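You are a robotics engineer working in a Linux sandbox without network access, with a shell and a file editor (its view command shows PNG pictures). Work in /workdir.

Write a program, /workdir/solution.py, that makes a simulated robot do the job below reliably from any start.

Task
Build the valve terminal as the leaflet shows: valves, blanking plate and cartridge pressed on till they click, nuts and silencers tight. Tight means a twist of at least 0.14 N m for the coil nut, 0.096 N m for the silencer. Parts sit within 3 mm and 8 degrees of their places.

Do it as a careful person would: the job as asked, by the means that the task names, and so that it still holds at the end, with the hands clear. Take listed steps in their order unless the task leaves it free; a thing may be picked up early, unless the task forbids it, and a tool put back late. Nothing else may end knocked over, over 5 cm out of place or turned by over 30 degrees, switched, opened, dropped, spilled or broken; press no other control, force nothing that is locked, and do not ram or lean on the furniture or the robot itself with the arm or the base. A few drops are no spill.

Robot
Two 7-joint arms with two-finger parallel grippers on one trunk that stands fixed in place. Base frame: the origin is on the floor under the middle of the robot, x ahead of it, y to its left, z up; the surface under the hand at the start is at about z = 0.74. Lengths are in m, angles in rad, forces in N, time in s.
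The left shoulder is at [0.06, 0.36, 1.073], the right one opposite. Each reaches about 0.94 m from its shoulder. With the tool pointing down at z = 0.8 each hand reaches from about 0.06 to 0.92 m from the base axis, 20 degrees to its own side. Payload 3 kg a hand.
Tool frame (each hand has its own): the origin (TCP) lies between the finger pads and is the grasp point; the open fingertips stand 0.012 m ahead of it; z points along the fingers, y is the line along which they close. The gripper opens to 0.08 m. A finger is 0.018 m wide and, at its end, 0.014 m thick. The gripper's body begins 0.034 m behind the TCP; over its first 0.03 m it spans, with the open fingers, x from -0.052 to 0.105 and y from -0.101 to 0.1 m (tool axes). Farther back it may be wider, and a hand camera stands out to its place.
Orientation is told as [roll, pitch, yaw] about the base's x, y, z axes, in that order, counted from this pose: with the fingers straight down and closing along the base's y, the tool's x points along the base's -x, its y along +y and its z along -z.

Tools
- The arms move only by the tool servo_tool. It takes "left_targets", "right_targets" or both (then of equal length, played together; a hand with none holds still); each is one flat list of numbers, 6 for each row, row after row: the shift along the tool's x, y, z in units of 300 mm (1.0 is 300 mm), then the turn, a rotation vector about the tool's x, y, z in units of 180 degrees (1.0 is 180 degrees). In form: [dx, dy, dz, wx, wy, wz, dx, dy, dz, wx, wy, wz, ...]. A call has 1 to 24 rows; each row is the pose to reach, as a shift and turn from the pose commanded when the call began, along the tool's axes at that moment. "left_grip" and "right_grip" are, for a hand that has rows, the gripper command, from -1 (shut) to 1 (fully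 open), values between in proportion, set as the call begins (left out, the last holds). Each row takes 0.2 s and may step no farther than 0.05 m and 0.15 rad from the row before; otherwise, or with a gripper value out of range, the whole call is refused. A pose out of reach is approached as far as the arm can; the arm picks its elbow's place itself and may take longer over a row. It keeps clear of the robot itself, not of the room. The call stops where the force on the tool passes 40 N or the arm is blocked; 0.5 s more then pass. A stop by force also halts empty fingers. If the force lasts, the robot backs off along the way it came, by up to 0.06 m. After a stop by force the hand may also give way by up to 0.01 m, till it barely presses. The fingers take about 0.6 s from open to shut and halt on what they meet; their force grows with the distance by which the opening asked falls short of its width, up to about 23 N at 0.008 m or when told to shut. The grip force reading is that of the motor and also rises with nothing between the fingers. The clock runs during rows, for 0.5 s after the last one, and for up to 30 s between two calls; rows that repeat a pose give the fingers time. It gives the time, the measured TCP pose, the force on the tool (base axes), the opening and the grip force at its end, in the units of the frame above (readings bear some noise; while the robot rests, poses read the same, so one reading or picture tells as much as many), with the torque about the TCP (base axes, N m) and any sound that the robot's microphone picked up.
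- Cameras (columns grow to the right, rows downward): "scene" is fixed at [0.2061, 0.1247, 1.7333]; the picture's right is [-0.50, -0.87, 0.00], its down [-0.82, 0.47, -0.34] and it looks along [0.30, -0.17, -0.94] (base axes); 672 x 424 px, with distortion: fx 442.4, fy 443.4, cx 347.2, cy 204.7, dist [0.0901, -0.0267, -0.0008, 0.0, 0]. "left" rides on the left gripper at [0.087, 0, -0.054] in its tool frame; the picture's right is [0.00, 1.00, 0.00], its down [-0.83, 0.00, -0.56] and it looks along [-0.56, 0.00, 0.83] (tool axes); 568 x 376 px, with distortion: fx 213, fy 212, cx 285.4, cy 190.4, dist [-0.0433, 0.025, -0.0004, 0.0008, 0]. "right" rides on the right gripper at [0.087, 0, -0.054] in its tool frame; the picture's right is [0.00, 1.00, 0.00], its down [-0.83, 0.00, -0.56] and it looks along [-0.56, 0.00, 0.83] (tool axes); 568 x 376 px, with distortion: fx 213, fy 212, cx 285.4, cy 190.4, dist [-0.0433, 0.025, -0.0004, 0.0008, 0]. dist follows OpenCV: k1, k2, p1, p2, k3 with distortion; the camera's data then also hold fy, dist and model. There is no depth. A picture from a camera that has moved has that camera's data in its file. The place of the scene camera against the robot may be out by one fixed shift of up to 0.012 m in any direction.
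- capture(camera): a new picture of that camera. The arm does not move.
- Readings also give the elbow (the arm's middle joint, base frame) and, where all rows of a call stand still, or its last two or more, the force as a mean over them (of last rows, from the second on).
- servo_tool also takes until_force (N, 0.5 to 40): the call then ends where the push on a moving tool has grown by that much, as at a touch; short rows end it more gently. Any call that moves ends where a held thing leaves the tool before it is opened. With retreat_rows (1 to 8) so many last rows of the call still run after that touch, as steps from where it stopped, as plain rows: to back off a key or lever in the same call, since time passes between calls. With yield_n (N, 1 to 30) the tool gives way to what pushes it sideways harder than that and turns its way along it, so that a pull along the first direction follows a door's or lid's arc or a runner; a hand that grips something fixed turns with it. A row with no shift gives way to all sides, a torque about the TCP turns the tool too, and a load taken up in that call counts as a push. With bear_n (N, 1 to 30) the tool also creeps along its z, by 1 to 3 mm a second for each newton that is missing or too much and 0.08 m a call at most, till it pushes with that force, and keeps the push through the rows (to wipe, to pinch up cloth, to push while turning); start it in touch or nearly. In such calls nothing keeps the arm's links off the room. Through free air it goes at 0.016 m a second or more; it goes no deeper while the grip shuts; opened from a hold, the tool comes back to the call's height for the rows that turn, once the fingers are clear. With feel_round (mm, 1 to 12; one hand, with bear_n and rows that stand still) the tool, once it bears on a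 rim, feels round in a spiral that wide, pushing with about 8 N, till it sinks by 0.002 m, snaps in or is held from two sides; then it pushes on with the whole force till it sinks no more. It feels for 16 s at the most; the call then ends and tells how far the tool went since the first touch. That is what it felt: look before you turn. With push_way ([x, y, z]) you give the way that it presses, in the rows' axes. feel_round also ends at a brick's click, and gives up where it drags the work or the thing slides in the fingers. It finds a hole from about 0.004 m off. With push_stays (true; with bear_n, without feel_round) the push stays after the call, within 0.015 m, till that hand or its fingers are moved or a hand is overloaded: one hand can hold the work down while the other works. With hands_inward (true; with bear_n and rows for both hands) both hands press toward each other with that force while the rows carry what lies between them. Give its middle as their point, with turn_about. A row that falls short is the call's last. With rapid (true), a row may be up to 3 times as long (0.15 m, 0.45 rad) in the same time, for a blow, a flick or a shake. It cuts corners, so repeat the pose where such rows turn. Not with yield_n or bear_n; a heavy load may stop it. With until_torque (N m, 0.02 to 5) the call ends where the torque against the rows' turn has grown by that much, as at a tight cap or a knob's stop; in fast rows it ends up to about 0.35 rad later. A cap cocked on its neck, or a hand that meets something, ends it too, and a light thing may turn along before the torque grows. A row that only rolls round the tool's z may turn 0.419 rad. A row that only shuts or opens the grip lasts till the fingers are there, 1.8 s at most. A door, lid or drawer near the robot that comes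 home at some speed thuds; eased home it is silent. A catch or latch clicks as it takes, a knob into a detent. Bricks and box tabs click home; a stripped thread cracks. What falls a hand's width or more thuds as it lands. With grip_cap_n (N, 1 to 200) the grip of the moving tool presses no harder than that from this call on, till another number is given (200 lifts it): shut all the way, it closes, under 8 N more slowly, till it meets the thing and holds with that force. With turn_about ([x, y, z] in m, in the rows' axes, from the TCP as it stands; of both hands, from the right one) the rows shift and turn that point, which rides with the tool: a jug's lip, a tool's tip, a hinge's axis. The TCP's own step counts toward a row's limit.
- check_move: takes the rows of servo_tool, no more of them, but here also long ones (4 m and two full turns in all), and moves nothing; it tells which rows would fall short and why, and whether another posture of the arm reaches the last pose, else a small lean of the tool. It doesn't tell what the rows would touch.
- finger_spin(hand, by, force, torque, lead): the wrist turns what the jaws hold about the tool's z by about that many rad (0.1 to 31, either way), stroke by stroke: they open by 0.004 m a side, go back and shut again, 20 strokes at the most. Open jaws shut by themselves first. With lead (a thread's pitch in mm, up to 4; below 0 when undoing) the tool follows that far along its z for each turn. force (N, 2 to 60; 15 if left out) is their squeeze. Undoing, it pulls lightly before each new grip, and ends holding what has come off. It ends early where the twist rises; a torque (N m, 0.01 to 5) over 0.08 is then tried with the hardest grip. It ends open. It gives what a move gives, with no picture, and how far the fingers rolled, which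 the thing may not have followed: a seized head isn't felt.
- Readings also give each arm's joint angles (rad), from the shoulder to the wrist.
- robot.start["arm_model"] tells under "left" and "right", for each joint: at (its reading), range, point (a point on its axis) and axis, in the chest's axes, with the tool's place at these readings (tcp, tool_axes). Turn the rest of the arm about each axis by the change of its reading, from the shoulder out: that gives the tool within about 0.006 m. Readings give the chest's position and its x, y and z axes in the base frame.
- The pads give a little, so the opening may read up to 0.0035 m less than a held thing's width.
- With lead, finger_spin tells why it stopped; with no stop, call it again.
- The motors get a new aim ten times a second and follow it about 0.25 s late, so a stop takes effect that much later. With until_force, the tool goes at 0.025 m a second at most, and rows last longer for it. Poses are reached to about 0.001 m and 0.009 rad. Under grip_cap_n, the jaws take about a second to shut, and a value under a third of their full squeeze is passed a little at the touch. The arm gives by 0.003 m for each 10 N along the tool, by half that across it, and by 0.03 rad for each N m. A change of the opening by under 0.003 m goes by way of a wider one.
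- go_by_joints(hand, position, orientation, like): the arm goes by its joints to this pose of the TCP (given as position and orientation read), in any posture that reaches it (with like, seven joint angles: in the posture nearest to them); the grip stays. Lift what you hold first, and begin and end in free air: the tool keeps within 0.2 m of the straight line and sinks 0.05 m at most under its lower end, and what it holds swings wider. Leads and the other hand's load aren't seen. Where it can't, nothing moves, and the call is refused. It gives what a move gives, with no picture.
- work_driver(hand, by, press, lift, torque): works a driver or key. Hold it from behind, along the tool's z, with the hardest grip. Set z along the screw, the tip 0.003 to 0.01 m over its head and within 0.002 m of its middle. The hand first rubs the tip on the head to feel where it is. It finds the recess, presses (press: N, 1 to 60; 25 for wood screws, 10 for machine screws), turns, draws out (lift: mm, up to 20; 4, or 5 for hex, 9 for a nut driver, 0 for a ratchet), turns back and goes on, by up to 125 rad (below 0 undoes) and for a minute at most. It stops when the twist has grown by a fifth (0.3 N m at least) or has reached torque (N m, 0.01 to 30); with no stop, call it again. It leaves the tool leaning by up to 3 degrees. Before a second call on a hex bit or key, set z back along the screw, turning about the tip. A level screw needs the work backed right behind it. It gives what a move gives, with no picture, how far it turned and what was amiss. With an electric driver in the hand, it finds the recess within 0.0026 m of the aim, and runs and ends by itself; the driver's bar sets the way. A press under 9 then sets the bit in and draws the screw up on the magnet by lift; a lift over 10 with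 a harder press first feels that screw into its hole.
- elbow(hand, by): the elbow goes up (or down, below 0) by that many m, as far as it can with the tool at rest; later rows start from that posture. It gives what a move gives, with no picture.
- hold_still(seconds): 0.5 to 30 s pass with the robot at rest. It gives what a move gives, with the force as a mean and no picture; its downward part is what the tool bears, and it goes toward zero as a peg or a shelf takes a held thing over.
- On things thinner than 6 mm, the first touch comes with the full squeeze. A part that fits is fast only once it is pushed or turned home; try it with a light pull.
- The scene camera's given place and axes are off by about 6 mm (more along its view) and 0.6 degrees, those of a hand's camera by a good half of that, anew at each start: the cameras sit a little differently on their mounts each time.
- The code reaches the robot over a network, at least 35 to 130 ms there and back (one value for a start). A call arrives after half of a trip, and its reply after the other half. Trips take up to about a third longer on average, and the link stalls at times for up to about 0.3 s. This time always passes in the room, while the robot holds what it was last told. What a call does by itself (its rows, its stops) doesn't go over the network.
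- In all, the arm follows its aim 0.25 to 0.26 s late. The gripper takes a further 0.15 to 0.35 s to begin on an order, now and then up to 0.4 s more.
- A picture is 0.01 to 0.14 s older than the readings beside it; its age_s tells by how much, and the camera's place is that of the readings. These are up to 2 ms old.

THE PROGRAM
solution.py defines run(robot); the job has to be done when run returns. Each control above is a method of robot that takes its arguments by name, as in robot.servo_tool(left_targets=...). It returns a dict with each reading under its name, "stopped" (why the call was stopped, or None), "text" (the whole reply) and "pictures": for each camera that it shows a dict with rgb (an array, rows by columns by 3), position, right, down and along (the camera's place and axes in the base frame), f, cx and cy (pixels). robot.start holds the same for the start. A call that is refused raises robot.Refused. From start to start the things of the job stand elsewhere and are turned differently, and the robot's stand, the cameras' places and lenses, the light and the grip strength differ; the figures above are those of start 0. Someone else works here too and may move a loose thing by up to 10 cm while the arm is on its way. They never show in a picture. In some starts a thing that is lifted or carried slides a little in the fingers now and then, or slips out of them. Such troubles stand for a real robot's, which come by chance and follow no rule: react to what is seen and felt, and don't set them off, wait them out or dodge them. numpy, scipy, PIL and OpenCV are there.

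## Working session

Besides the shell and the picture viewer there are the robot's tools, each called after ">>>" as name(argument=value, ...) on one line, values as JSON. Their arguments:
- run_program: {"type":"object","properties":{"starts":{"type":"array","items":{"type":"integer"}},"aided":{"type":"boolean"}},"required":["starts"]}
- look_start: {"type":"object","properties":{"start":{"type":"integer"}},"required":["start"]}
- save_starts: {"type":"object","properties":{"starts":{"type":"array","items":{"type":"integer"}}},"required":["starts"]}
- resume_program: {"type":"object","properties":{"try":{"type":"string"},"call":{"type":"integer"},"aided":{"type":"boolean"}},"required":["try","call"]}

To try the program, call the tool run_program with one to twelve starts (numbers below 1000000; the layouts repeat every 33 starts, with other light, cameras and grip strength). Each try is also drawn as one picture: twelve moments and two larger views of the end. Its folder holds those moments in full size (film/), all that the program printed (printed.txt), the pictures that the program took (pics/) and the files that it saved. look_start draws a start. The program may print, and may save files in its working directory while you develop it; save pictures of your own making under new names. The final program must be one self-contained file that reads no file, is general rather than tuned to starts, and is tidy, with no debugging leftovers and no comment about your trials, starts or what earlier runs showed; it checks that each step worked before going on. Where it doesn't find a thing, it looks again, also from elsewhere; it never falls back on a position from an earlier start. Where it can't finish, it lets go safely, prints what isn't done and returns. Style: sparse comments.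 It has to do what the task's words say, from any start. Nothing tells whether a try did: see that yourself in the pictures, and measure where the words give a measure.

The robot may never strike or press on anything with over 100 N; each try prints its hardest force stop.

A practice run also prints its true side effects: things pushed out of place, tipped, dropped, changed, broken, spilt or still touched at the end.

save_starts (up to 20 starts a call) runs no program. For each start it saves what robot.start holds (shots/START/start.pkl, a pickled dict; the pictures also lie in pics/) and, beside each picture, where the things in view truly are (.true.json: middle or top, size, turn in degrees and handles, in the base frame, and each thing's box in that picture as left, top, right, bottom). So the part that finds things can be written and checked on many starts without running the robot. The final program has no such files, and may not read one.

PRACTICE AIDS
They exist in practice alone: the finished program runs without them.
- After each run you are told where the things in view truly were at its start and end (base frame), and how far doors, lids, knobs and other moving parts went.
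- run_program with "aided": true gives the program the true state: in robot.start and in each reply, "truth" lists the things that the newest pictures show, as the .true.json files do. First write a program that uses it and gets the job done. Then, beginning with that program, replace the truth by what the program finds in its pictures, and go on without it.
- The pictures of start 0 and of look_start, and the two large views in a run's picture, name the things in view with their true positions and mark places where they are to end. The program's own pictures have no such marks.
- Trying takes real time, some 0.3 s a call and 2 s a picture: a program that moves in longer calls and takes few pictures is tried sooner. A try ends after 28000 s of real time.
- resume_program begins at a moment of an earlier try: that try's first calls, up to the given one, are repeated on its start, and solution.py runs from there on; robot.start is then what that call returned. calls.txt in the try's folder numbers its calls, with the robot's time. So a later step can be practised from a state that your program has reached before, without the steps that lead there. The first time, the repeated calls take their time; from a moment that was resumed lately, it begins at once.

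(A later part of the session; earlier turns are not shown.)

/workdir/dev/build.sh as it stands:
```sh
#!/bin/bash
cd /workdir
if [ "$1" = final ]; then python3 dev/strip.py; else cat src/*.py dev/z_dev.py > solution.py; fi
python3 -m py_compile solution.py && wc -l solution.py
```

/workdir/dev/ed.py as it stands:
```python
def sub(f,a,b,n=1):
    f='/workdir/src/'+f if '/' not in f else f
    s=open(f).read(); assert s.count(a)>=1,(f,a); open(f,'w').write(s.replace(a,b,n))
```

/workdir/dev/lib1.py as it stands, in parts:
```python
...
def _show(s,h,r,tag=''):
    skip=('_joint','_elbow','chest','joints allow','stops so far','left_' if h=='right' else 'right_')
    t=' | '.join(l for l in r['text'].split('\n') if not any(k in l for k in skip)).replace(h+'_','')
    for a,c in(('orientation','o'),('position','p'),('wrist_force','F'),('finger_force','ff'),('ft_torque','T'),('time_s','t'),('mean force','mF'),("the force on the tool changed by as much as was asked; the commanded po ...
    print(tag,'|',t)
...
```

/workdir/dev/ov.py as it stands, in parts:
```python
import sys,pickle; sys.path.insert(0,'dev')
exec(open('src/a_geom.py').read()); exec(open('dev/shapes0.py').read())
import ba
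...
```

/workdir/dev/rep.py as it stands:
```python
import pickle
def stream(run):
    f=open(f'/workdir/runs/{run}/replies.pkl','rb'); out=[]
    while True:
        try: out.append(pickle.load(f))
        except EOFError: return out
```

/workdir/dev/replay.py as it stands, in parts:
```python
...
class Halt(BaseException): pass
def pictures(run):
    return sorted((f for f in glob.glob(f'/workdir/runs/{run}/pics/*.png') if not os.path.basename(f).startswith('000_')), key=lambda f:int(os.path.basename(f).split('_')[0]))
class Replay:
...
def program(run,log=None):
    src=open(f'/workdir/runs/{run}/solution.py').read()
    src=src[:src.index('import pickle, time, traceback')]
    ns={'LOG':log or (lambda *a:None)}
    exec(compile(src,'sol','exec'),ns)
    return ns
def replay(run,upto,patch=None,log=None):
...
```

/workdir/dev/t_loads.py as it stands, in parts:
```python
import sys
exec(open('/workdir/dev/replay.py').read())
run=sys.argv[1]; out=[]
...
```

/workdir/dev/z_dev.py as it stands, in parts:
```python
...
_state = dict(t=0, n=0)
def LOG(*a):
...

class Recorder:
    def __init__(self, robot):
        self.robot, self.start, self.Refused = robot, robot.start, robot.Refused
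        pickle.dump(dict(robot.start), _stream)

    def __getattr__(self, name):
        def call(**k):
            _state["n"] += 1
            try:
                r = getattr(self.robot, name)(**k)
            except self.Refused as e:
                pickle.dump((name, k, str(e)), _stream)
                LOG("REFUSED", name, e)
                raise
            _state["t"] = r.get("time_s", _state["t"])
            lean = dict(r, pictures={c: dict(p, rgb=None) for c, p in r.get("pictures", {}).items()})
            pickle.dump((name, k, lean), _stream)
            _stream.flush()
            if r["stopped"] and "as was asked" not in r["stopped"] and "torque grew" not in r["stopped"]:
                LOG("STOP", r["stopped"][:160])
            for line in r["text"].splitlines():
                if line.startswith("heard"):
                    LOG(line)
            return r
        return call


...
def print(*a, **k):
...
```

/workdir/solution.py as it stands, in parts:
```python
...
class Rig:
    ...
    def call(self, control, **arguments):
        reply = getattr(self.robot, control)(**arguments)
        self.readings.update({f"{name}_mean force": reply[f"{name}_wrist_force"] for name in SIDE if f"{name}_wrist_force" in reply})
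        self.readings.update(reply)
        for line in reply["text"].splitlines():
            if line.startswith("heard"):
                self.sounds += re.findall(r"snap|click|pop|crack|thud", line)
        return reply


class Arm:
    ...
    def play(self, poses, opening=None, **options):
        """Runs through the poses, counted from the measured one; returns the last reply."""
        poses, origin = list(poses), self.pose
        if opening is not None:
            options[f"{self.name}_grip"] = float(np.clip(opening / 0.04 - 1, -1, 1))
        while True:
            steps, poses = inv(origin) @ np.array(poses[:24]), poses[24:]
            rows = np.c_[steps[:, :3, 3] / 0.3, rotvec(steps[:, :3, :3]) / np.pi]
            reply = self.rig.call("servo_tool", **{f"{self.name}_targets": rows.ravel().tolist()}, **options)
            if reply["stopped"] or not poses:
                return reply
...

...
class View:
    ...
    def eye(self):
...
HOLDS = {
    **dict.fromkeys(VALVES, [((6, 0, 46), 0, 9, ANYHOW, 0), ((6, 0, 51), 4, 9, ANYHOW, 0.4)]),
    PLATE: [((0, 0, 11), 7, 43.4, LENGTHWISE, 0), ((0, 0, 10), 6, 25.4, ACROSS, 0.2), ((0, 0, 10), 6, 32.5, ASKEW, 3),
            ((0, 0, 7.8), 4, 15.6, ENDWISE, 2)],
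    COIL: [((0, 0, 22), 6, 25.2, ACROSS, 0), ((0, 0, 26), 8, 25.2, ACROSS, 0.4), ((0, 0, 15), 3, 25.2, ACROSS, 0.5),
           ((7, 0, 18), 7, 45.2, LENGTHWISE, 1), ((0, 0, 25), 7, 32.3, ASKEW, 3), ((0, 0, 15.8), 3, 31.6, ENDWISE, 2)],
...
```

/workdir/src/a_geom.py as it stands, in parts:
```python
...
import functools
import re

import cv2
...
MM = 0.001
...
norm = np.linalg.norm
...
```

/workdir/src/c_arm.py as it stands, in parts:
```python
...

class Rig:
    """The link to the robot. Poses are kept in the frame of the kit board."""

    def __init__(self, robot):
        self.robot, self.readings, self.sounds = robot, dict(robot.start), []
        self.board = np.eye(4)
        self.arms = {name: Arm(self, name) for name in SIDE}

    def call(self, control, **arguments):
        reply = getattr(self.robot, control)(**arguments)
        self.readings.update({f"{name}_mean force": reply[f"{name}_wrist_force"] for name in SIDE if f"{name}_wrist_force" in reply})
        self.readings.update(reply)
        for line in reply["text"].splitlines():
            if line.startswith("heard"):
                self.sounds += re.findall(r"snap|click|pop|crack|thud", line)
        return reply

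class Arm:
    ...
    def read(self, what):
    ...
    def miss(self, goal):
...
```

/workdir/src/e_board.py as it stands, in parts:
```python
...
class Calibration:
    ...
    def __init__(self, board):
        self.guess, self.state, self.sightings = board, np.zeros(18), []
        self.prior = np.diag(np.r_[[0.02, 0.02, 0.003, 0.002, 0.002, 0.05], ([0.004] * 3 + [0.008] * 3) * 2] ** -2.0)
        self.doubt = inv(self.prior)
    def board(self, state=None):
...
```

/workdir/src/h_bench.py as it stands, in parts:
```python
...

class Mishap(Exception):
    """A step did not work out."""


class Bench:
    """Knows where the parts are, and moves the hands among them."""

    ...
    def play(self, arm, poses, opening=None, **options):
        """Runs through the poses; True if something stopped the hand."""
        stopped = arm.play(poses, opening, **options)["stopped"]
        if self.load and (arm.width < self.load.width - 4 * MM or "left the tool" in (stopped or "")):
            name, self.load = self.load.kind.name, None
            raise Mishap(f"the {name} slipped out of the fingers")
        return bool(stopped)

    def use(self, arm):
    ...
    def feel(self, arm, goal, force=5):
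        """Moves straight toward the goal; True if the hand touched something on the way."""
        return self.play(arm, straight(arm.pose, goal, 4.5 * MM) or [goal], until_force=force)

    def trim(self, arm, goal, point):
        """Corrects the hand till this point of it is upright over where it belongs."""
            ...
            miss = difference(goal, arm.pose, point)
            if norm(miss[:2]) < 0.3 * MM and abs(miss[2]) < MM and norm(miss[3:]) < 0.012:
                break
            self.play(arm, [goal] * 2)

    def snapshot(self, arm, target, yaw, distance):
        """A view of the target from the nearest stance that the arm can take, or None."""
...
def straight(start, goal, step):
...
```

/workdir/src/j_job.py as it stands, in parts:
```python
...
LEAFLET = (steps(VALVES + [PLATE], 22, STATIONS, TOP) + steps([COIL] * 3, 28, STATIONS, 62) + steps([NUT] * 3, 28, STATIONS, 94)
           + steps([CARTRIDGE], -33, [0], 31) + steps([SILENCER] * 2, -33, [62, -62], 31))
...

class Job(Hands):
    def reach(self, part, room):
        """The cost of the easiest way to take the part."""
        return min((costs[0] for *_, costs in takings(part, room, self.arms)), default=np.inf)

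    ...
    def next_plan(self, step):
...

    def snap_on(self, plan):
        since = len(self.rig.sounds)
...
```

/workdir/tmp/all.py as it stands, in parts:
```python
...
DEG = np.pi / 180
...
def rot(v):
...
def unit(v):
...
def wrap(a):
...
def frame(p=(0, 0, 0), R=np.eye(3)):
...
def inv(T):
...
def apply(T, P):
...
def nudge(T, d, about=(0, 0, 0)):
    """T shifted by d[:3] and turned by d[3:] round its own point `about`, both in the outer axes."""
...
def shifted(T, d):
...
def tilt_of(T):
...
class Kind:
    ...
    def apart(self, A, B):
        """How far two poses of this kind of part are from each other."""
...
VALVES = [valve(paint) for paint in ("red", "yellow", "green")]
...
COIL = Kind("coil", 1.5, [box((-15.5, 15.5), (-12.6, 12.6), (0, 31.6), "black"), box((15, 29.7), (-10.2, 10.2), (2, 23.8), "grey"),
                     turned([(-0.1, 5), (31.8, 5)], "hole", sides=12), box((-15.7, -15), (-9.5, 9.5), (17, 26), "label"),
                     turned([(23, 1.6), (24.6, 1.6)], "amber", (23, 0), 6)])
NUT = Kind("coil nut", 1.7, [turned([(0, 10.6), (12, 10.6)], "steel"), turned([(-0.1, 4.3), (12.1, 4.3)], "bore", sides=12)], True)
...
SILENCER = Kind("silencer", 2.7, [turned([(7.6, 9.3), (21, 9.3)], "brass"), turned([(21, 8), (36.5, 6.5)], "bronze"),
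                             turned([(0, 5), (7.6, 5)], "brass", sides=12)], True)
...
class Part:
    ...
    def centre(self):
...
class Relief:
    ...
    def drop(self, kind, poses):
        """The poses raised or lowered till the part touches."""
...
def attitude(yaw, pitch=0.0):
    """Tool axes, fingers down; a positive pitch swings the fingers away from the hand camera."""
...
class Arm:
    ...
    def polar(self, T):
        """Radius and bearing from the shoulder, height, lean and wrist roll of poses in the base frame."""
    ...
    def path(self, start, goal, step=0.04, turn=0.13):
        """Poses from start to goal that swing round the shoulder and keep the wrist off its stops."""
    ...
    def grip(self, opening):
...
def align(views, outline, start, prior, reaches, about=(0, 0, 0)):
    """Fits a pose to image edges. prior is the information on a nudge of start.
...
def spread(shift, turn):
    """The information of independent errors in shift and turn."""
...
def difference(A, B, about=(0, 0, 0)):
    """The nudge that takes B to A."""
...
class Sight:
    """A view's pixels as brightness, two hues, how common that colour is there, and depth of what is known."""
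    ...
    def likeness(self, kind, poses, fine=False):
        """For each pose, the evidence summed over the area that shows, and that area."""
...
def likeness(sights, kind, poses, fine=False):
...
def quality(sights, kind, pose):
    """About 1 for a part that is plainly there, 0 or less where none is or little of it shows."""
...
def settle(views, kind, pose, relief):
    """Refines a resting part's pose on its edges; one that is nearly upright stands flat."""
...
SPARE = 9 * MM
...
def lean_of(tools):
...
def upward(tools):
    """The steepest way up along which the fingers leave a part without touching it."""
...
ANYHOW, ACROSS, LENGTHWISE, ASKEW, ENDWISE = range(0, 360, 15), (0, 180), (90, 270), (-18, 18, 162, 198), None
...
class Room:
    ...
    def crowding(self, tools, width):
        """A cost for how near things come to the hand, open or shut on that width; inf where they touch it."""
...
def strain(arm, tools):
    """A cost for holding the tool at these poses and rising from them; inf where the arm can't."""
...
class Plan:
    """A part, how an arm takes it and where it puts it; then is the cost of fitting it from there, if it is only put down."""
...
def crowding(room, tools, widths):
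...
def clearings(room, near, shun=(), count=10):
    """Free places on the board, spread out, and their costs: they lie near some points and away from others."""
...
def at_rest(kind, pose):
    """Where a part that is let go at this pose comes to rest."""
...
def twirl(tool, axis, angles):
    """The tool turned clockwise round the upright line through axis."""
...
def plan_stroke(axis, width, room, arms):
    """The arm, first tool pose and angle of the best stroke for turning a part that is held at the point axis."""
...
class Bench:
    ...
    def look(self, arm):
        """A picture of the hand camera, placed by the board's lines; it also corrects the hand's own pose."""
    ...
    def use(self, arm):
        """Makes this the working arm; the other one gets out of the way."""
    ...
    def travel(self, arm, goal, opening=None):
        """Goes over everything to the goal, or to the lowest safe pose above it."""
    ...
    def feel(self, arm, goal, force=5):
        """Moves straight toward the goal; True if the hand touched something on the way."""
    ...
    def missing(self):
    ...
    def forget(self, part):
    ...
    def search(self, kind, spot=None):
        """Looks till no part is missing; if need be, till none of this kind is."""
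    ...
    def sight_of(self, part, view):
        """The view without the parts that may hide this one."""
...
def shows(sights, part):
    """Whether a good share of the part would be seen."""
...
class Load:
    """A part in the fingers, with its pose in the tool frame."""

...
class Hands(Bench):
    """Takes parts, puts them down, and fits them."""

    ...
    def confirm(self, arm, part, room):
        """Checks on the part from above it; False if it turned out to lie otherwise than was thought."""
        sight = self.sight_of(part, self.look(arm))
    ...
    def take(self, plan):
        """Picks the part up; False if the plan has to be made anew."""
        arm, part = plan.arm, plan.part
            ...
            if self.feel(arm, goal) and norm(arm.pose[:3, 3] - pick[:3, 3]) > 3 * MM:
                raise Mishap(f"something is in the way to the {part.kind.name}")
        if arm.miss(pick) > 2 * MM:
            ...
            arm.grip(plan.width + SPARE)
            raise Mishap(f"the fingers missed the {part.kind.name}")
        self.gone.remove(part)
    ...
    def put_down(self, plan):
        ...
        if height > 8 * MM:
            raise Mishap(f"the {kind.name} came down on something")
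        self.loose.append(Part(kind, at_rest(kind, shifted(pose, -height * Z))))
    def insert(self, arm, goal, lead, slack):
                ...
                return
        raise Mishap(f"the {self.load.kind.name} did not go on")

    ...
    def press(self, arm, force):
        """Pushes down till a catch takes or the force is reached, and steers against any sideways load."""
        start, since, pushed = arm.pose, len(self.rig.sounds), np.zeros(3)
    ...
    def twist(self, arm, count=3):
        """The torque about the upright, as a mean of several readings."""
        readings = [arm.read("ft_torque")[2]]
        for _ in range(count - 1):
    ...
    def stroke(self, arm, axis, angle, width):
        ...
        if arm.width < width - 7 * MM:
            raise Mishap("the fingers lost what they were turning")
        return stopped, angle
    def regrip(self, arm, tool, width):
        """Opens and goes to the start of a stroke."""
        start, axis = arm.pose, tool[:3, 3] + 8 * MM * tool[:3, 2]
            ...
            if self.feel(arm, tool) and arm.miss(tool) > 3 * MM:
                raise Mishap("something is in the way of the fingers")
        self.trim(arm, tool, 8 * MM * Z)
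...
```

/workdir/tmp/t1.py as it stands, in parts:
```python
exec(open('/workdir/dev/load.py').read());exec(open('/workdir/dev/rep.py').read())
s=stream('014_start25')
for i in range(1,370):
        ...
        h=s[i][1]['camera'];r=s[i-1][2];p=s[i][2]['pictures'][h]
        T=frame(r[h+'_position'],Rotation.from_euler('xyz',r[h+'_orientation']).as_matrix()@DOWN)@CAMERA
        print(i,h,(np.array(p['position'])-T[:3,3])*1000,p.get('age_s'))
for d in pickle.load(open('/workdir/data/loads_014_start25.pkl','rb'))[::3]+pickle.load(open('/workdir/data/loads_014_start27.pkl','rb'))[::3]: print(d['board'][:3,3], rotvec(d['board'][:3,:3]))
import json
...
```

```bash
cd /workdir; cp -r src tmp/src_014; python3 - <<'E'
exec(open('dev/ed.py').read())
sub('e_board.py','[0.02, 0.02, 0.003, 0.002, 0.002, 0.05]','[0.02, 0.02, 0.0008, 0.002, 0.002, 0.05]')
sub('c_arm.py','''class Rig:
''','''class Mishap(Exception):
    """A step did not work out."""


class Rig:
''')
sub('h_bench.py','''class Mishap(Exception):
    """A step did not work out."""


''','')
sub('c_arm.py','''        self.robot, self.readings, self.sounds = robot, dict(robot.start), []
''','''        self.robot, self.readings, self.catches = robot, dict(robot.start), 0
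''')
sub('c_arm.py','''"""The link to the robot. Poses are kept in the frame of the kit board."""''','''"""The link to the robot. It counts the catches that are heard to hold. Poses are kept in the frame of the kit board."""''')
sub('c_arm.py','''        reply = getattr(self.robot, control)(**arguments)
''','''        try:
            reply = getattr(self.robot, control)(**arguments)
        except self.robot.Refused as refusal:
            raise Mishap(f"a call was refused ({refusal})") from refusal
''')
sub('c_arm.py','''                self.sounds += re.findall(r"snap|click|pop|crack|thud", line)
''','''                self.catches += line.count("snap") + line.count("click") - line.count("pop")
''')
sub('a_geom.py','import re\n','')
sub('h_bench.py','''        """Runs through the poses; True if something stopped the hand."""
        stopped = arm.play(poses, opening, **options)["stopped"]
        if self.load and (arm.width < self.load.width - 4 * MM or "left the tool" in (stopped or "")):
            name, self.load = self.load.kind.name, None
            raise Mishap(f"the {name} slipped out of the fingers")
        return bool(stopped)
''','''        """Runs through the poses; returns why the hand was stopped, if it was."""
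        stopped = arm.play(poses, opening, **options)["stopped"] or ""
        if self.load and (arm.width < self.load.width - 4 * MM or "left the tool" in stopped):
            name, self.load = self.load.kind.name, None
            raise Mishap(f"the {name} slipped out of the fingers")
        return stopped
''')
sub('h_bench.py','''        return self.play(arm, straight(arm.pose, goal, 4.5 * MM) or [goal], until_force=force)

    def trim(self, arm, goal, point):''','''        return bool(self.play(arm, straight(arm.pose, goal, 4.5 * MM) or [goal], until_force=force))

    def trim(self, arm, goal, point, slack=0.3 * MM):''')
sub('h_bench.py','norm(miss[:2]) < 0.3 * MM and','norm(miss[:2]) < slack and')
E
python3 - <<'E'
exec(open('/workdir/dev/rep.py').read())
import collections
c=collections.Counter()
for run in ('014_start25','014_start27'):
    for x in stream(run)[1:]:
        r=x[2]
        if isinstance(r,str): continue
        for l in r['text'].splitlines():
            if l.startswith('heard'): c[l]+=1
        if r['stopped']: c[__import__('re').sub(r'\d+','N',r['stopped'])]+=1
for k,v in c.items(): print(v,k)
E
grep -rhoE "heard[^\"]{0,80}" runs/*/printed.txt runs/*/log.txt 2>/dev/null | cut -c1-60 | sed 's/[0-9.]\+/N/g' | sort | uniq -c | sort -rn | head -12
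```

```text
26 stopped in row N (left hand): the force on the tool changed by as much as was asked; the commanded pose now lies on the row's line, as far along as the tool got
17 heard: snap
43 stopped in row N (right hand): the force on the tool changed by as much as was asked; the commanded pose now lies on the row's line, as far along as the tool got
9 heard: pop
2 stopped in row N (left hand): the torque grew by the amount asked; the commanded pose is now the measured one
17 stopped in row N (right hand): the torque grew by the amount asked; the commanded pose is now the measured one
1 stopped in row N (right hand): the force on the tool passed its limit at N N (the readings are from after the stop); the commanded pose is now the measured one
     23 heard: snap
      9 heard: pop
      5 heard: snap']
      4 heard: pop']
      1 heard: snap | stopped in row N (right hand): TOUCH
```

```bash
cd /workdir; cat > src/i_skills.py <<'E'


# ---------------------------------------------------------------- handling

class Load:
    """A part in the fingers, with its pose in the tool frame."""

    def __init__(self, kind, pose, width):
        self.kind, self.pose, self.width = kind, pose, width


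class Thread:
    """Turns to the seat and the twist asked for; the pitch, then heights over the foot and widths to spin and to tighten at."""

    def __init__(self, turns, torque, *sizes):
        self.turns, self.torque = turns, torque
        self.pitch, self.level, self.width, self.knurl, self.knurl_width = np.array(sizes) * MM


THREADS = {NUT: Thread(6, 0.14, 1.25, 9.5, 21.2, 8.5, 21.2), SILENCER: Thread(3, 0.096, 1, 28, 15, 18.5, 18.6)}


def rings(*radii):
    return [np.zeros(3)] + [rot(2 * np.pi * k / n * Z) @ -X * radius for radius, n in radii for k in range(n)]


class Hands(Bench):
    """Takes parts, puts them down, and fits them."""

    SEARCH = rings((1.0 * MM, 5), (2.0 * MM, 7))

    def confirm(self, arm, part, room):
        """Checks on the part from above it; False if it turned out to lie otherwise than was thought."""
        sight = self.sight_of(part, self.look(arm))
        if part.doubts > 1 or not shows([sight], part):
            return True
        pose = settle([sight.view], part.kind, part.pose, room.relief) if tilt_of(part.pose) < DEG else part.pose
        if quality([sight], part.kind, pose) > 0.45 and part.kind.apart(pose, part.pose) < 2.5 * MM:
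            turn = difference(pose, part.pose)[3:] * (not part.kind.round)
            part.pose = nudge(part.pose, np.r_[difference(pose, part.pose, part.kind.core)[:3], turn], part.kind.core)
            return True
        LOG("doubt", part.kind.name, quality([sight], part.kind, pose), part.kind.apart(pose, part.pose) * 1000)
        part.doubts += 1
        self.forget(part)
        self.search(part.kind, part.centre)
        return False

    def take(self, plan):
        """Picks the part up; False if the plan has to be made anew."""
        arm, part = plan.arm, plan.part
        pick = part.pose @ plan.grip
        slant = 0.03 * upward(pick) * (abs(pick[2, 1]) > 0.05)
        part.failures.append(pick)
        self.use(arm)
        self.travel(arm, shifted(pick, slant), plan.width + SPARE)
        if not self.confirm(arm, part, self.room(part)):
            return False
        pick = part.pose @ plan.grip
        self.forget(part)
        for goal in (shifted(pick, slant if slant.any() else 0.025 * Z), pick):
            if self.feel(arm, goal) and norm(arm.pose[:3, 3] - pick[:3, 3]) > 3 * MM:
                raise Mishap(f"something is in the way to the {part.kind.name}")
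        if arm.miss(pick) > 2 * MM:
            self.feel(arm, pick)
        arm.grip(0)
        LOG("grip", plan.width * 1000, arm.width * 1000, float(arm.read("finger_force")), arm.force)
        if not 0.7 * plan.width < arm.width < plan.width + 4.5 * MM:
            arm.grip(plan.width + SPARE)
            raise Mishap(f"the fingers missed the {part.kind.name}")
        self.gone.remove(part)
        nominal = inv(plan.grip)
        off = difference(inv(arm.pose) @ part.pose, nominal, plan.grip[:3, 3])
        self.load = Load(part.kind, nudge(nominal, off * [1, 0, 1, 0, 1, 0], plan.grip[:3, 3]), arm.width)
        if slant.any():
            self.play(arm, straight(arm.pose, shifted(arm.pose, slant), 0.01))
        return True

    def inspect_load(self, arm):
        """Measures how the part sits in the fingers; it may have slid up or down."""
        view, kind = self.look(arm), self.load.kind
        start, pivot = arm.pose @ self.load.pose, inv(self.load.pose)[:3, 3]
        prior = spread([0.3 * MM, 0.3 * MM, 1.5 * MM], [0.004, 0.004, 0.1 if kind in VALVES else 0.005])
        slides = np.arange(-4, 9) * 1.5 * MM
        poses, _, found = map(np.array, zip(*(align([view], kind.outline, shifted(start, -slide * Z), prior, (3, 2, 1.5), pivot)
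                                              for slide in slides)))
        total, area = Sight(view).likeness(kind, poses, True)
        moved = abs(difference(poses, start, pivot)[:, 2])
        k = np.argmax(found + 0.3 * total / (area + 1e-6) / kind.clarity - 6 * moved - 0.04 * (moved > 2 * MM))
        LOG("load", kind.name, found[k], total[k] / (area[k] + 1e-6) / kind.clarity, difference(poses[k], start, pivot) * 1000,
            TRUTH(self.rig.board @ poses[k], kind))
        if found[k] > 0.25:
            self.load.pose = inv(arm.pose) @ poses[k]

    def let_go(self, arm):
        width, self.load = self.load.width, None
        arm.grip(width + SPARE)

    def put_down(self, plan):
        arm, kind = plan.arm, plan.part.kind
        self.travel(arm, plan.goal @ inv(self.load.pose))
        self.inspect_load(arm)
        goal = plan.goal @ inv(self.load.pose)
        self.feel(arm, shifted(goal, -4 * MM * Z), 3)
        pose = arm.pose @ self.load.pose
        height = apply(pose, kind.shape.corners)[:, 2].min()
        LOG("down", height * 1000)
        self.let_go(arm)
        if height > 8 * MM:
            raise Mishap(f"the {kind.name} came down on something")
        self.loose.append(Part(kind, at_rest(kind, shifted(pose, -height * Z))))

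    def height(self, arm, goal):
        """How far the load is above the goal."""
        return (arm.pose @ self.load.pose)[2, 3] - goal[2, 3]

    def touches(self, arm, goal, lead):
        """Sets the load down on the goal, then on spots round it, and yields its height; astray, that is lead."""
        self.travel(arm, goal @ inv(self.load.pose))
        self.inspect_load(arm)
        for offset in self.SEARCH:
            clear = np.clip(self.height(arm, goal), min(lead, 7 * MM), lead) + 3.5 * MM
            hover = shifted(goal, offset + clear * Z) @ inv(self.load.pose)
            if hover[2, 3] < arm.pose[2, 3]:
                self.feel(arm, hover)
            else:
                above = shifted(arm.pose, (hover[2, 3] - arm.pose[2, 3]) * Z)
                self.play(arm, [above, *arm.path(above, hover), hover])
            self.trim(arm, hover, self.load.pose[:3, 3])
            LOG("hover", offset * 1000, ((arm.pose @ self.load.pose)[:3, 3] - goal[:3, 3]) * 1000)
            self.feel(arm, shifted(arm.pose, -(clear + 4 * MM) * Z), 4)
            LOG("touch", ((arm.pose @ self.load.pose)[:3, 3] - goal[:3, 3]) * 1000, arm.force)
            if self.height(arm, goal) > 3 * MM:
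                self.inspect_load(arm)
            yield self.height(arm, goal)
        raise Mishap(f"the {self.load.kind.name} did not go on")

    def press(self, arm, force):
        """Pushes down till a catch takes or the force is reached, and steers against any sideways load."""
        start, catches, pushed = arm.pose, self.rig.catches, np.zeros(3)
        inward = unit((apply(inv(self.rig.board), arm.shoulder) - start[:3, 3]) * [1, 1, 0])
        sideways = np.zeros(3)
        for _ in range(12):
            step = (0.25 * inward - Z) * 2 * MM + 0.1 * MM * sideways
            stopped = self.play(arm, [shifted(arm.pose, step)] * 3)
            pushed, sideways = (pushed + step) * (not stopped), arm.force * [1, 1, 0]
            LOG("press", arm.force, (arm.pose[:3, 3] - start[:3, 3]) * 1000, self.rig.catches)
            if stopped or self.rig.catches > catches or arm.force[2] > force - 3 or start[2, 3] - arm.pose[2, 3] > 8 * MM:
                break
        if pushed.any():
            self.play(arm, [shifted(arm.pose, arm.pose[:3, 3] - start[:3, 3] - pushed)] * 2)

    def holds_fast(self, arm):
        """Pulls lightly at the load."""
        start = arm.pose
        for _ in range(7):
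            self.play(arm, [shifted(arm.pose, MM * Z)] * 4)
            LOG("pull", arm.force, (arm.pose[:3, 3] - start[:3, 3]) * 1000)
            if arm.force[2] < -1.2 or arm.pose[2, 3] - start[2, 3] > 3 * MM:
                break
        return arm.force[2] < -1.2

    def prod(self, part, force):
        """Presses on the top of a fitted part with the shut fingertips; returns how much too high they met it."""
        corners = apply(part.pose, part.kind.shape.corners)
        top = corners[corners[:, 2] > corners[:, 2].max() - 0.2 * MM].mean(0)
        yaws, pitches = (a.ravel() * DEG for a in np.meshgrid(ANYHOW, (0, 8, -8, 15, -15, 22)))
        tools = frame(top + 9 * MM * abs(np.sin(pitches))[:, None] * Z, attitude(yaws, pitches)) @ frame(-12 * MM * Z)
        costs = self.room().crowding(shifted(tools, 2 * MM * Z), 0) + 5 * abs(pitches)
        for arm in self.arms:
            rolls = arm.polar(self.rig.board @ np.concatenate([[arm.pose], tools]))[:, 5]
            total = costs + strain(arm, tools) + 0.1 * abs(rolls[1:] - rolls[0])
            if np.isfinite(total.min()):
                break
        else:
            raise Mishap(f"no room to press on the {part.kind.name}")
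        tool = tools[total.argmin()]
        self.use(arm)
        self.travel(arm, tool, 0.0)
        self.feel(arm, shifted(tool, -3 * MM * Z), 4)
        height = arm.pose[2, 3] - tool[2, 3]
        if force:
            self.press(arm, force)
        LOG("prod", part.kind.name, height * 1000, (arm.pose[2, 3] - tool[2, 3]) * 1000, lean_of(tool) / DEG, self.rig.catches)
        return min(height, arm.pose[2, 3] - tool[2, 3])

    def roll(self, arm, axis, angle, step, sink, torque):
        """Grips and turns clockwise round the upright axis; returns whether that torque stopped it, and how far it got."""
        start, upright = arm.pose, lean_of(arm.pose) < 3 * DEG
        n = int(np.ceil(angle / (step if upright else min(step, 0.14))))
        shares = np.r_[0, np.arange(1, n + 1), n] / n
        if upright:
            rows = start @ frame(sink * shares[:, None] * Z, rot(angle * shares[:, None] * Z))
        else:
            rows = shifted(twirl(start, axis, angle * shares), -sink * shares[:, None] * Z)
        stopped = self.play(arm, rows, 0.0, until_torque=torque, **({"yield_n": 2} if upright else {}))
        before, after = arm.polar(self.rig.board @ np.array([start, arm.pose]))[:, 5]
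        LOG("roll", torque, after - before, stopped[-60:-40], arm.pose[:3, 3] * 1000, arm.width * 1000, arm.force, arm.read("ft_torque"), self.rig.catches)
        if arm.width < 8 * MM:
            raise Mishap("the fingers lost what they were turning")
        return "torque" in stopped, after - before

    def stroke(self, arm, axis, angle):
        return self.roll(arm, axis, angle, 0.4, (0.3 + 0.17 * angle) * MM, 0.1)

    def regrip(self, arm, tool, width, slack):
        """Opens and goes to the start of a stroke."""
        start, axis = arm.pose, tool[:3, 3] + 8 * MM * tool[:3, 2]
        beside = norm(start[:3, 3] - tool[:3, 3]) < 0.015 and abs(tool[2, 0] - start[2, 0]) < 3 * DEG
        if beside:
            before, after = arm.polar(self.rig.board @ np.array([start, tool]))[:, 5]
            n = int(np.ceil(abs(after - before) / (0.4 if lean_of(tool) < 3 * DEG else 0.14) + 0.01))
            way = twirl(tool, axis, (before - after) * np.linspace(1, 0, n + 1))
            beside = np.isfinite(self.room(self.fitted[-1]).crowding(way, width)).all()
        if beside:
            arm.grip(width + SPARE)
            self.play(arm, list(way) + [tool], rapid=True)
        else:
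            arm.grip(max(arm.width, width + SPARE))
            self.use(arm)
            self.travel(arm, tool, width + SPARE)
            if self.feel(arm, tool) and arm.miss(tool) > 3 * MM:
                raise Mishap("something is in the way of the fingers")
        self.trim(arm, tool, 8 * MM * Z, slack)

    def start_thread(self, arm, goal):
        """Turns the load onto its thread; returns by what angle."""
        thread, room = THREADS[self.load.kind], self.room()
        axis = goal[:3, 3] + thread.level * Z
        for height in self.touches(arm, shifted(goal, thread.turns * thread.pitch * Z), 4 * MM):
            if height < 3.5 * MM:
                way = twirl(arm.pose, axis, np.arange(1, 50) * 0.1)
                rolls = arm.polar(self.rig.board @ way)[:, 5] - arm.sense * arm.range[6].mean()
                free = (room.crowding(way, self.load.width) < 1) & np.isfinite(strain(arm, way)) & (rolls < 2.5)
                turned = self.stroke(arm, axis, 0.1 * max(1, np.argmin(np.r_[free, False])))[1]
                if self.holds_fast(arm):
                    self.let_go(arm)
                    return turned

    def strokes(self, part, level, width):
        """Brings the open fingers to the part again and again; yields the arm, the axis and the angle it can turn by."""
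        axis = part.pose[:3, 3] + level * Z
        arm, tool, angle = plan_stroke(axis, width, self.room(part), self.arms)
        if angle < 0.3:
            raise Mishap(f"no room to turn the {part.kind.name}")
        while True:
            self.regrip(arm, tool, width, (0.3 if part.kind is NUT else 0.6) * MM)
            yield arm, axis, angle

    def tighten(self, part, thread):
        """True once the part has twice withstood more than the twist asked for."""
        held = 0
        for margin, (arm, axis, angle) in zip((1.5, 1.5, 1.5, 1.3, 1.3, 1.15, 1.15), self.strokes(part, thread.knurl, thread.knurl_width)):
            resisted, gained = self.roll(arm, axis, min(angle, 1.1), 0.05, 0, margin * thread.torque)
            held += resisted and gained > 0.03
            if held == 2:
                break
        arm.grip(thread.knurl_width + SPARE)
        return held == 2

    def screw(self, part, turned):
        """Runs a part that is that far on its thread down to the seat, and tightens it."""
        thread = THREADS[part.kind]
        for arm, axis, angle in self.strokes(part, thread.level, thread.width):
            resisted, gained = self.stroke(arm, axis, angle)
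            turned += max(gained, 0.5)
            if turned / (2 * np.pi) > thread.turns + (-0.3 if resisted else 0.7):
                break
        LOG("screwed", turned / 2 / np.pi)
        if not self.tighten(part, thread):
            raise Mishap(f"the {part.kind.name} is not tight yet")
E
python3 - <<'E'
exec(open('/workdir/dev/ed.py').read())
s=open('/workdir/src/j_job.py').read()
s=s[:s.index('    def snap_on(self, plan):')]
s+='''    def snap_on(self, arm, goal):
        """Presses the load home, or leaves it on its seat for the fingertips to press."""
        catches = self.rig.catches
        for height in self.touches(arm, goal, 7 * MM):
            if self.rig.catches == catches and 3 * MM < height < 6.8 * MM:
                self.press(arm, 12)
                if self.rig.catches == catches:
                    self.inspect_load(arm)
            if self.rig.catches > catches or self.height(arm, goal) < 3 * MM:
                break
        if self.rig.catches == catches:
            self.press(arm, 20)
        self.let_go(arm)

    def mount(self, step, plan):
        if step.kind in THREADS:
            self.turned = self.start_thread(plan.arm, plan.goal)
        elif step.kind is COIL:
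            next(height for height in self.touches(plan.arm, plan.goal, 41 * MM) if height < 3 * MM)
            self.let_go(plan.arm)
        else:
            self.snap_on(plan.arm, plan.goal)
        self.fitted.append(step)

    def place(self, step):
        """Takes one part in hand; True if that brought the step's part to its place."""
        if not any(part.kind is step.kind for part in self.loose):
            self.search(step.kind)
        plan = self.next_plan(step)
        LOG("plan", plan.part.kind.name, plan.then, self.daring, plan.arm.name, plan.cost, plan.part.centre * 1000, tilt_of(plan.part.pose) / DEG,
            lean_of(plan.grip) / DEG, plan.goal[:3, 3] * 1000)
        if self.take(plan):
            if plan.then is None:
                self.mount(step, plan)
            else:
                self.put_down(plan)
        return step in self.fitted

    def fasten(self, step):
        """Screws a threaded part tight, and sees that all catches hold."""
        if step.kind in THREADS:
            turned, self.turned = self.turned, (THREADS[step.kind].turns - 0.5) * 2 * np.pi
            self.screw(step, turned)
            if self.prod(step, 18 if step.kind is NUT else 0) > 1.2 * MM:
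                self.secure(step)
                if self.prod(step, 0) > 1.2 * MM:
                    raise Mishap(f"the {step.kind.name} is not down yet")
        self.secure(step)
        return True

    def secure(self, step):
        """Presses on the snapped parts, from the step's place outward, till every catch is heard to hold."""
        snapped = [part for part in self.fitted if part.kind not in (COIL, NUT, SILENCER)]
        snapped.sort(key=lambda part: norm(part.centre - step.centre))
        nuts = [part for part in self.fitted if part.kind is NUT]
        self.rig.catches = min(self.rig.catches, len(snapped))
        for part in snapped:
            for force in (22, 32):
                if self.rig.catches < len(snapped):
                    self.prod(next((nut for nut in nuts if abs(nut.centre[1] - part.centre[1]) < MM), part), force)
        if self.rig.catches < len(snapped):
            raise Mishap("a catch was not heard to take")

    def recover(self, kind):
        """Frees the hand after a mishap and finds out where things now are."""
        arm = self.arms[0]
        if self.load:
            self.shed(arm)
        spot = arm.pose[:3, 3] * [1, 1, 0]
        arm.grip(min(arm.width + SPARE, 0.08))
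        if self.missing():
            self.search(kind, spot)

    def shed(self, arm):
        """Stands what the hand holds on a free place; what is stuck stays where it is."""
        load, room = self.load, self.room()
        if self.feel(arm, shifted(arm.pose, 0.045 * Z), 8):
            return self.let_go(arm)
        now = arm.pose @ load.pose
        spots = clearings(room, [now[:3, 3]])[0]
        s, yaw = (a.ravel() for a in np.meshgrid(range(len(spots)), np.array(ANYHOW) * DEG))
        goals = frame(spots[s], rot(yaw[:, None] * Z) @ now[:3, :3])
        goals = room.relief.drop(load.kind, goals)
        tools = goals @ inv(load.pose)
        costs = room.crowding(tools, load.width) + strain(arm, tools) + 0.1 * s + 0.1 * abs(wrap(yaw))
        self.put_down(Plan(0, arm, Part(load.kind, now), inv(load.pose), load.width, goals[costs.argmin()]))

    def persist(self, action, step, patience):
        """Repeats the action till it returns True, or till there have been too many mishaps."""
        upset = False
        for _ in range(30):
            try:
                if upset:
                    self.recover(step.kind)
                upset = False
                if action(step):
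                    return True
            except Mishap as mishap:
                print(f"Mishap: {mishap}.")
                upset, patience = True, patience - 1
                if not patience:
                    break
        return False

    def build(self):
        """Works through the leaflet; returns the steps that were not done."""
        for k, step in enumerate(LEAFLET):
            if not (self.persist(self.place, step, 8) and self.persist(self.fasten, step, 4)):
                return LEAFLET[k:]
        return []

    def withdraw(self):
        if self.load:
            self.shed(self.arms[0])
        for arm in self.arms:
            arm.grip(min(arm.width + SPARE, 0.08))
            self.travel(arm, arm.berth)


def run(robot):
    job = Job(robot)
    left = job.build()
    for _ in range(3):
        try:
            job.withdraw()
            break
        except Mishap as mishap:
            print(f"Mishap: {mishap}.")
    print("Not done: " + ", ".join(step.kind.name for step in left) + "." if left else "The valve terminal is built.")
'''
s=s.replace('''class Job(Hands):
''','''class Job(Hands):
    turned = 0.0

''')
open('/workdir/src/j_job.py','w').write(s)
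sub('/workdir/dev/z_dev.py','''class Recorder:''','''def TRUTH(T, kind):
    names = {"coil": "solenoid coil", "cartridge": "supply cartridge"}
    c = apply(T, kind.shape.middle)
    things = [t for t in _state.get("truth") or [] if t["name"] == names.get(kind.name, kind.name)]
    t = min(things, key=lambda t: norm(np.array(t["centre"]) - c), default=None)
    return t and "true-believed %s yaw %.0f/%.0f tilt %s/%.0f" % (np.round((np.array(t["centre"]) - c) * 1000, 1), t["yaw"] + 90, np.arctan2(T[1, 0], T[0, 0]) / DEG, t["tilt"], tilt_of(T) / DEG)


class Recorder:''')
sub('/workdir/dev/z_dev.py','''            lean = dict''','''            _state["truth"] = r.get("truth")
            lean = dict''')
sub('/workdir/dev/replay.py',"ns={'LOG':log or (lambda *a:None)}","ns={'LOG':log or (lambda *a:None),'TRUTH':lambda *a:None}")
E
grep -n "sounds\|latched" src/*.py
```

```text
(no output)
```

```bash
cd /workdir; python3 - <<'E'
exec(open('dev/ed.py').read())
f='i_skills.py'
sub(f,'''            clear = np.clip(self.height(arm, goal), min(lead, 7 * MM), lead) + 3.5 * MM
            hover = shifted(goal, offset + clear * Z) @ inv(self.load.pose)''','''            hover = shifted(goal, offset + (lead + 3.5 * MM) * Z) @ inv(self.load.pose)''')
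sub(f,'-(clear + 4 * MM) * Z','-(lead + 7.5 * MM) * Z')
sub(f,'''        corners = apply(part.pose, part.kind.shape.corners)
        top = corners[corners[:, 2] > corners[:, 2].max() - 0.2 * MM].mean(0)
''','''        top = apply(part.pose, np.r_[HOLDS[part.kind][0][0][0] * MM, 0, part.kind.shape.corners[:, 2].max()])
''')
sub(f,'{"yield_n": 2} if upright else {}','{"yield_n": 2} if upright and sink else {}')
sub(f,'def regrip(self, arm, tool, width, slack):','def regrip(self, arm, tool, width, room):')
sub(f,'self.room(self.fitted[-1]).crowding','room.crowding')
sub(f,'''                raise Mishap("something is in the way of the fingers")
        self.trim(arm, tool, 8 * MM * Z, slack)
''','''                raise Mishap("something is in the way of the fingers")
''')
sub(f,'''        axis = part.pose[:3, 3] + level * Z
        arm, tool, angle = plan_stroke(axis, width, self.room(part), self.arms)''','''        axis, room = part.pose[:3, 3] + level * Z, self.room(part)
        arm, tool, angle = plan_stroke(axis, width, room, self.arms)''')
sub(f,'''            self.regrip(arm, tool, width, (0.3 if part.kind is NUT else 0.6) * MM)
''','''            self.regrip(arm, tool, width, room)
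            self.trim(arm, tool, 8 * MM * Z, (0.3 if part.kind is NUT else 0.6) * MM)
''')
sub('h_bench.py','''                break
            self.play(arm, [goal] * 2)
''','''                break
            if self.play(arm, [goal] * 2, until_force=6):
                break
''')
sub('j_job.py','''            next(height for height in self.touches(plan.arm, plan.goal, 41 * MM) if height < 3 * MM)
''','''            for height in self.touches(plan.arm, plan.goal, 41 * MM):
                if height < 3 * MM:
                    break
''')
E
dev/build.sh; python3 -m pyflakes solution.py 2>/dev/null | head
```

```text
1836 solution.py
```

```bash
cd /workdir; cat > dev/t_fake.py <<'E'
"""Smoke test: recorded tour, then a kinematic stand-in with a crude world."""
import sys,inspect,time
exec(open('/workdir/dev/replay.py').read())
from scipy.spatial.transform import Rotation
src=open(sys.argv[1] if len(sys.argv)>1 else '/workdir/solution.py').read()
if 'import pickle, time, traceback' in src: src=src[:src.index('import pickle, time, traceback')]
def log(*a):
    if a[0] in('plan','screwed','prod'): print(*['%.2f'%x if isinstance(x,float) else x for x in a])
ns={'LOG':log,'TRUTH':lambda *a:None}; exec(compile(src,'sol','exec'),ns)
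np.set_printoptions(precision=1,suppress=True)
frame,rot,DOWN=ns['frame'],ns['rot'],ns['DOWN']
class Fake(Replay):
    def __getattr__(s,name):
        rec=Replay.__getattr__(s,name)
        def call(**k):
            if s.i<22:
                r=rec(**k); 
                if name=='capture': s.pic=r
                else: s.state=dict(r)
                return r
            s.i+=1; st=s.state; stack=[f.function for f in inspect.stack(0)]
            if name=='capture':
                h=k['camera'];T=pose(st,h)@ns['CAMERA'];p=dict(next(iter(s.pic['pictures'].values())))
                p.update(rgb=np.full_like(p['rgb'],90),position=T[:3,3],right=T[:3,0],down=T[:3,1],along=T[:3,2])
                return dict(stopped=None,text='',pictures={h:p})
            h='left' if 'left_targets' in k else 'right'; rows=np.reshape(k[h+'_targets'],(-1,6)); assert len(rows)<=24
            P=frame(rows[:,:3]*.3,rot(rows[:,3:]*np.pi)); D=np.linalg.inv(np.concatenate([[np.eye(4)],P[:-1]]))@P
            w=ns['rotvec'](D[:,:3,:3]); m=3 if k.get('rapid') else 1
            assert (np.linalg.norm(D[:,:3,3],axis=1)<=.05*m).all(),stack
            assert ((np.linalg.norm(w,axis=1)<=.15*m)|((np.linalg.norm(w[:,:2],axis=1)<1e-3)&(abs(w[:,2])<.419))).all(),(stack,w)
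            T=pose(st,h)@P[-1]; st[h+'_position']=T[:3,3]; st[h+'_orientation']=Rotation.from_matrix(T[:3,:3]@DOWN).as_euler('xyz')
            st['text']='';st['stopped']=None; st[h+'_wrist_force']=[0,0,-2*('holds_fast' in stack)+30*('press' in stack)]; st.pop(h+'_mean force',None)
            if h+'_grip' in k:
                st[h+'_width']=(k[h+'_grip']+1)*.04
                if k[h+'_grip']==-1 and 'prod' not in stack: st[h+'_width']=next((f.frame.f_locals['plan'].width for f in inspect.stack(0) if f.function in('take','mount')),.02)
            if 'press' in stack and 'snap_on' in stack and len(rows)==3: st['text']='heard: snap'
            if k.get('until_torque',0)>.1: st['stopped']='the torque grew'
            return dict(st)
        return call
def pose(st,h): return frame(st[h+'_position'],Rotation.from_euler('xyz',st[h+'_orientation']).as_matrix()@DOWN)
ns['Hands'].confirm=lambda *a:True
r=Fake('014_start27',10**6); ns['run'](r); print(r.i,'calls',time.process_time())
E
python3 dev/t_fake.py 2>&1 | tail -40
```

```text
Traceback (most recent call last):
  File "/workdir/dev/t_fake.py", line 42, in <module>
    r=Fake('014_start27',10**6); ns['run'](r); print(r.i,'calls',time.process_time())
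                                 ~~~~~~~~~^^^
  File "sol", line 1764, in run
  File "sol", line 1750, in build
  File "sol", line 1738, in persist
  File "sol", line 1670, in place
  File "sol", line 1280, in search
  File "sol", line 1240, in tour
  File "sol", line 1230, in snapshot
  File "sol", line 1206, in travel
  File "sol", line 1177, in play
  File "sol", line 468, in play
  File "sol", line 373, in call
  File "/workdir/dev/t_fake.py", line 17, in call
    r=rec(**k);
  File "<string>", line 16, in call
AssertionError: (20, 'capture', 'servo_tool')
```

```bash
cd /workdir; python3 - <<'E'
exec(open('dev/ed.py').read())
f='/workdir/dev/t_fake.py'
s=open(f).read()
a=s.index("        rec=Replay");b=s.index("            s.i+=1;")
s=s[:a]+'''        def call(**k):
            if 'state' not in s.__dict__: s.state=dict(s.start,pictures={}); s.caps=[x[2] for x in s.s[1:] if x[0]=='capture']
            if name=='capture' and s.k<10:
                s.pic=r=s.caps[s.k]
                for p in r['pictures'].values(): p['rgb']=cv2.imread(s.pics[s.k])[...,::-1].copy()
                s.k+=1; return r
'''+s[b:]
open(f,'w').write(s)
E
python3 dev/t_fake.py 2>&1 | tail -40
```

```text
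plan red valve None 0 right 0.52 [-221.4   97.1    3.8] 0.00 0.00 [22. 75. 38.]
plan yellow valve None 0 right 0.54 [-108.    84.1   11.8] 0.00 0.00 [22. 25. 38.]
plan green valve None 0 left 1.13 [-153.   270.    11.8] 0.00 0.00 [ 22. -25.  38.]
plan blanking plate None 0 right 2.92 [-177.9  162.     7.8] 0.00 7.50 [ 22. -75.  38.]
plan coil None 0 right 0.94 [-146.  -113.9   15.8] 0.00 0.00 [28. 75. 62.]
plan coil None 0 right 2.01 [ -33.1 -233.    15.8] 0.00 7.50 [28. 25. 62.]
plan coil None 0 right 2.22 [  74.7 -219.8   15.8] 0.00 7.50 [ 28. -25.  62.]
plan coil nut None 0 right -0.07 [-178.  -163.9    6. ] 0.00 0.00 [28. 75. 94.]
screwed 7.15
prod coil nut -3.00 -5.00 0.00 4
plan coil nut None 0 right -0.02 [-99.1   2.1   6. ] 0.00 0.00 [28. 25. 94.]
screwed 7.15
prod coil nut -3.00 -5.00 0.00 4
plan coil nut None 0 right 1.41 [-220.6  216.2   -2. ] 0.00 7.50 [ 28. -25.  94.]
screwed 7.15
prod coil nut -3.00 -5.00 0.00 4
plan cartridge None 0 right 0.82 [-197.9  -46.    28.9] 0.00 7.50 [-33.   0.  31.]
plan silencer None 0 right 0.75 [-95.  -77.1  14.3] 0.00 0.00 [-33.  62.  31.]
screwed 3.71
prod silencer -3.00 -3.00 0.00 5
plan silencer None 0 right 0.66 [-29.  225.1  14.3] 0.00 0.00 [-33. -62.  31.]
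screwed 3.85
prod silencer -3.00 -3.00 0.00 5
The valve terminal is built.
433 calls 76.979586232
```

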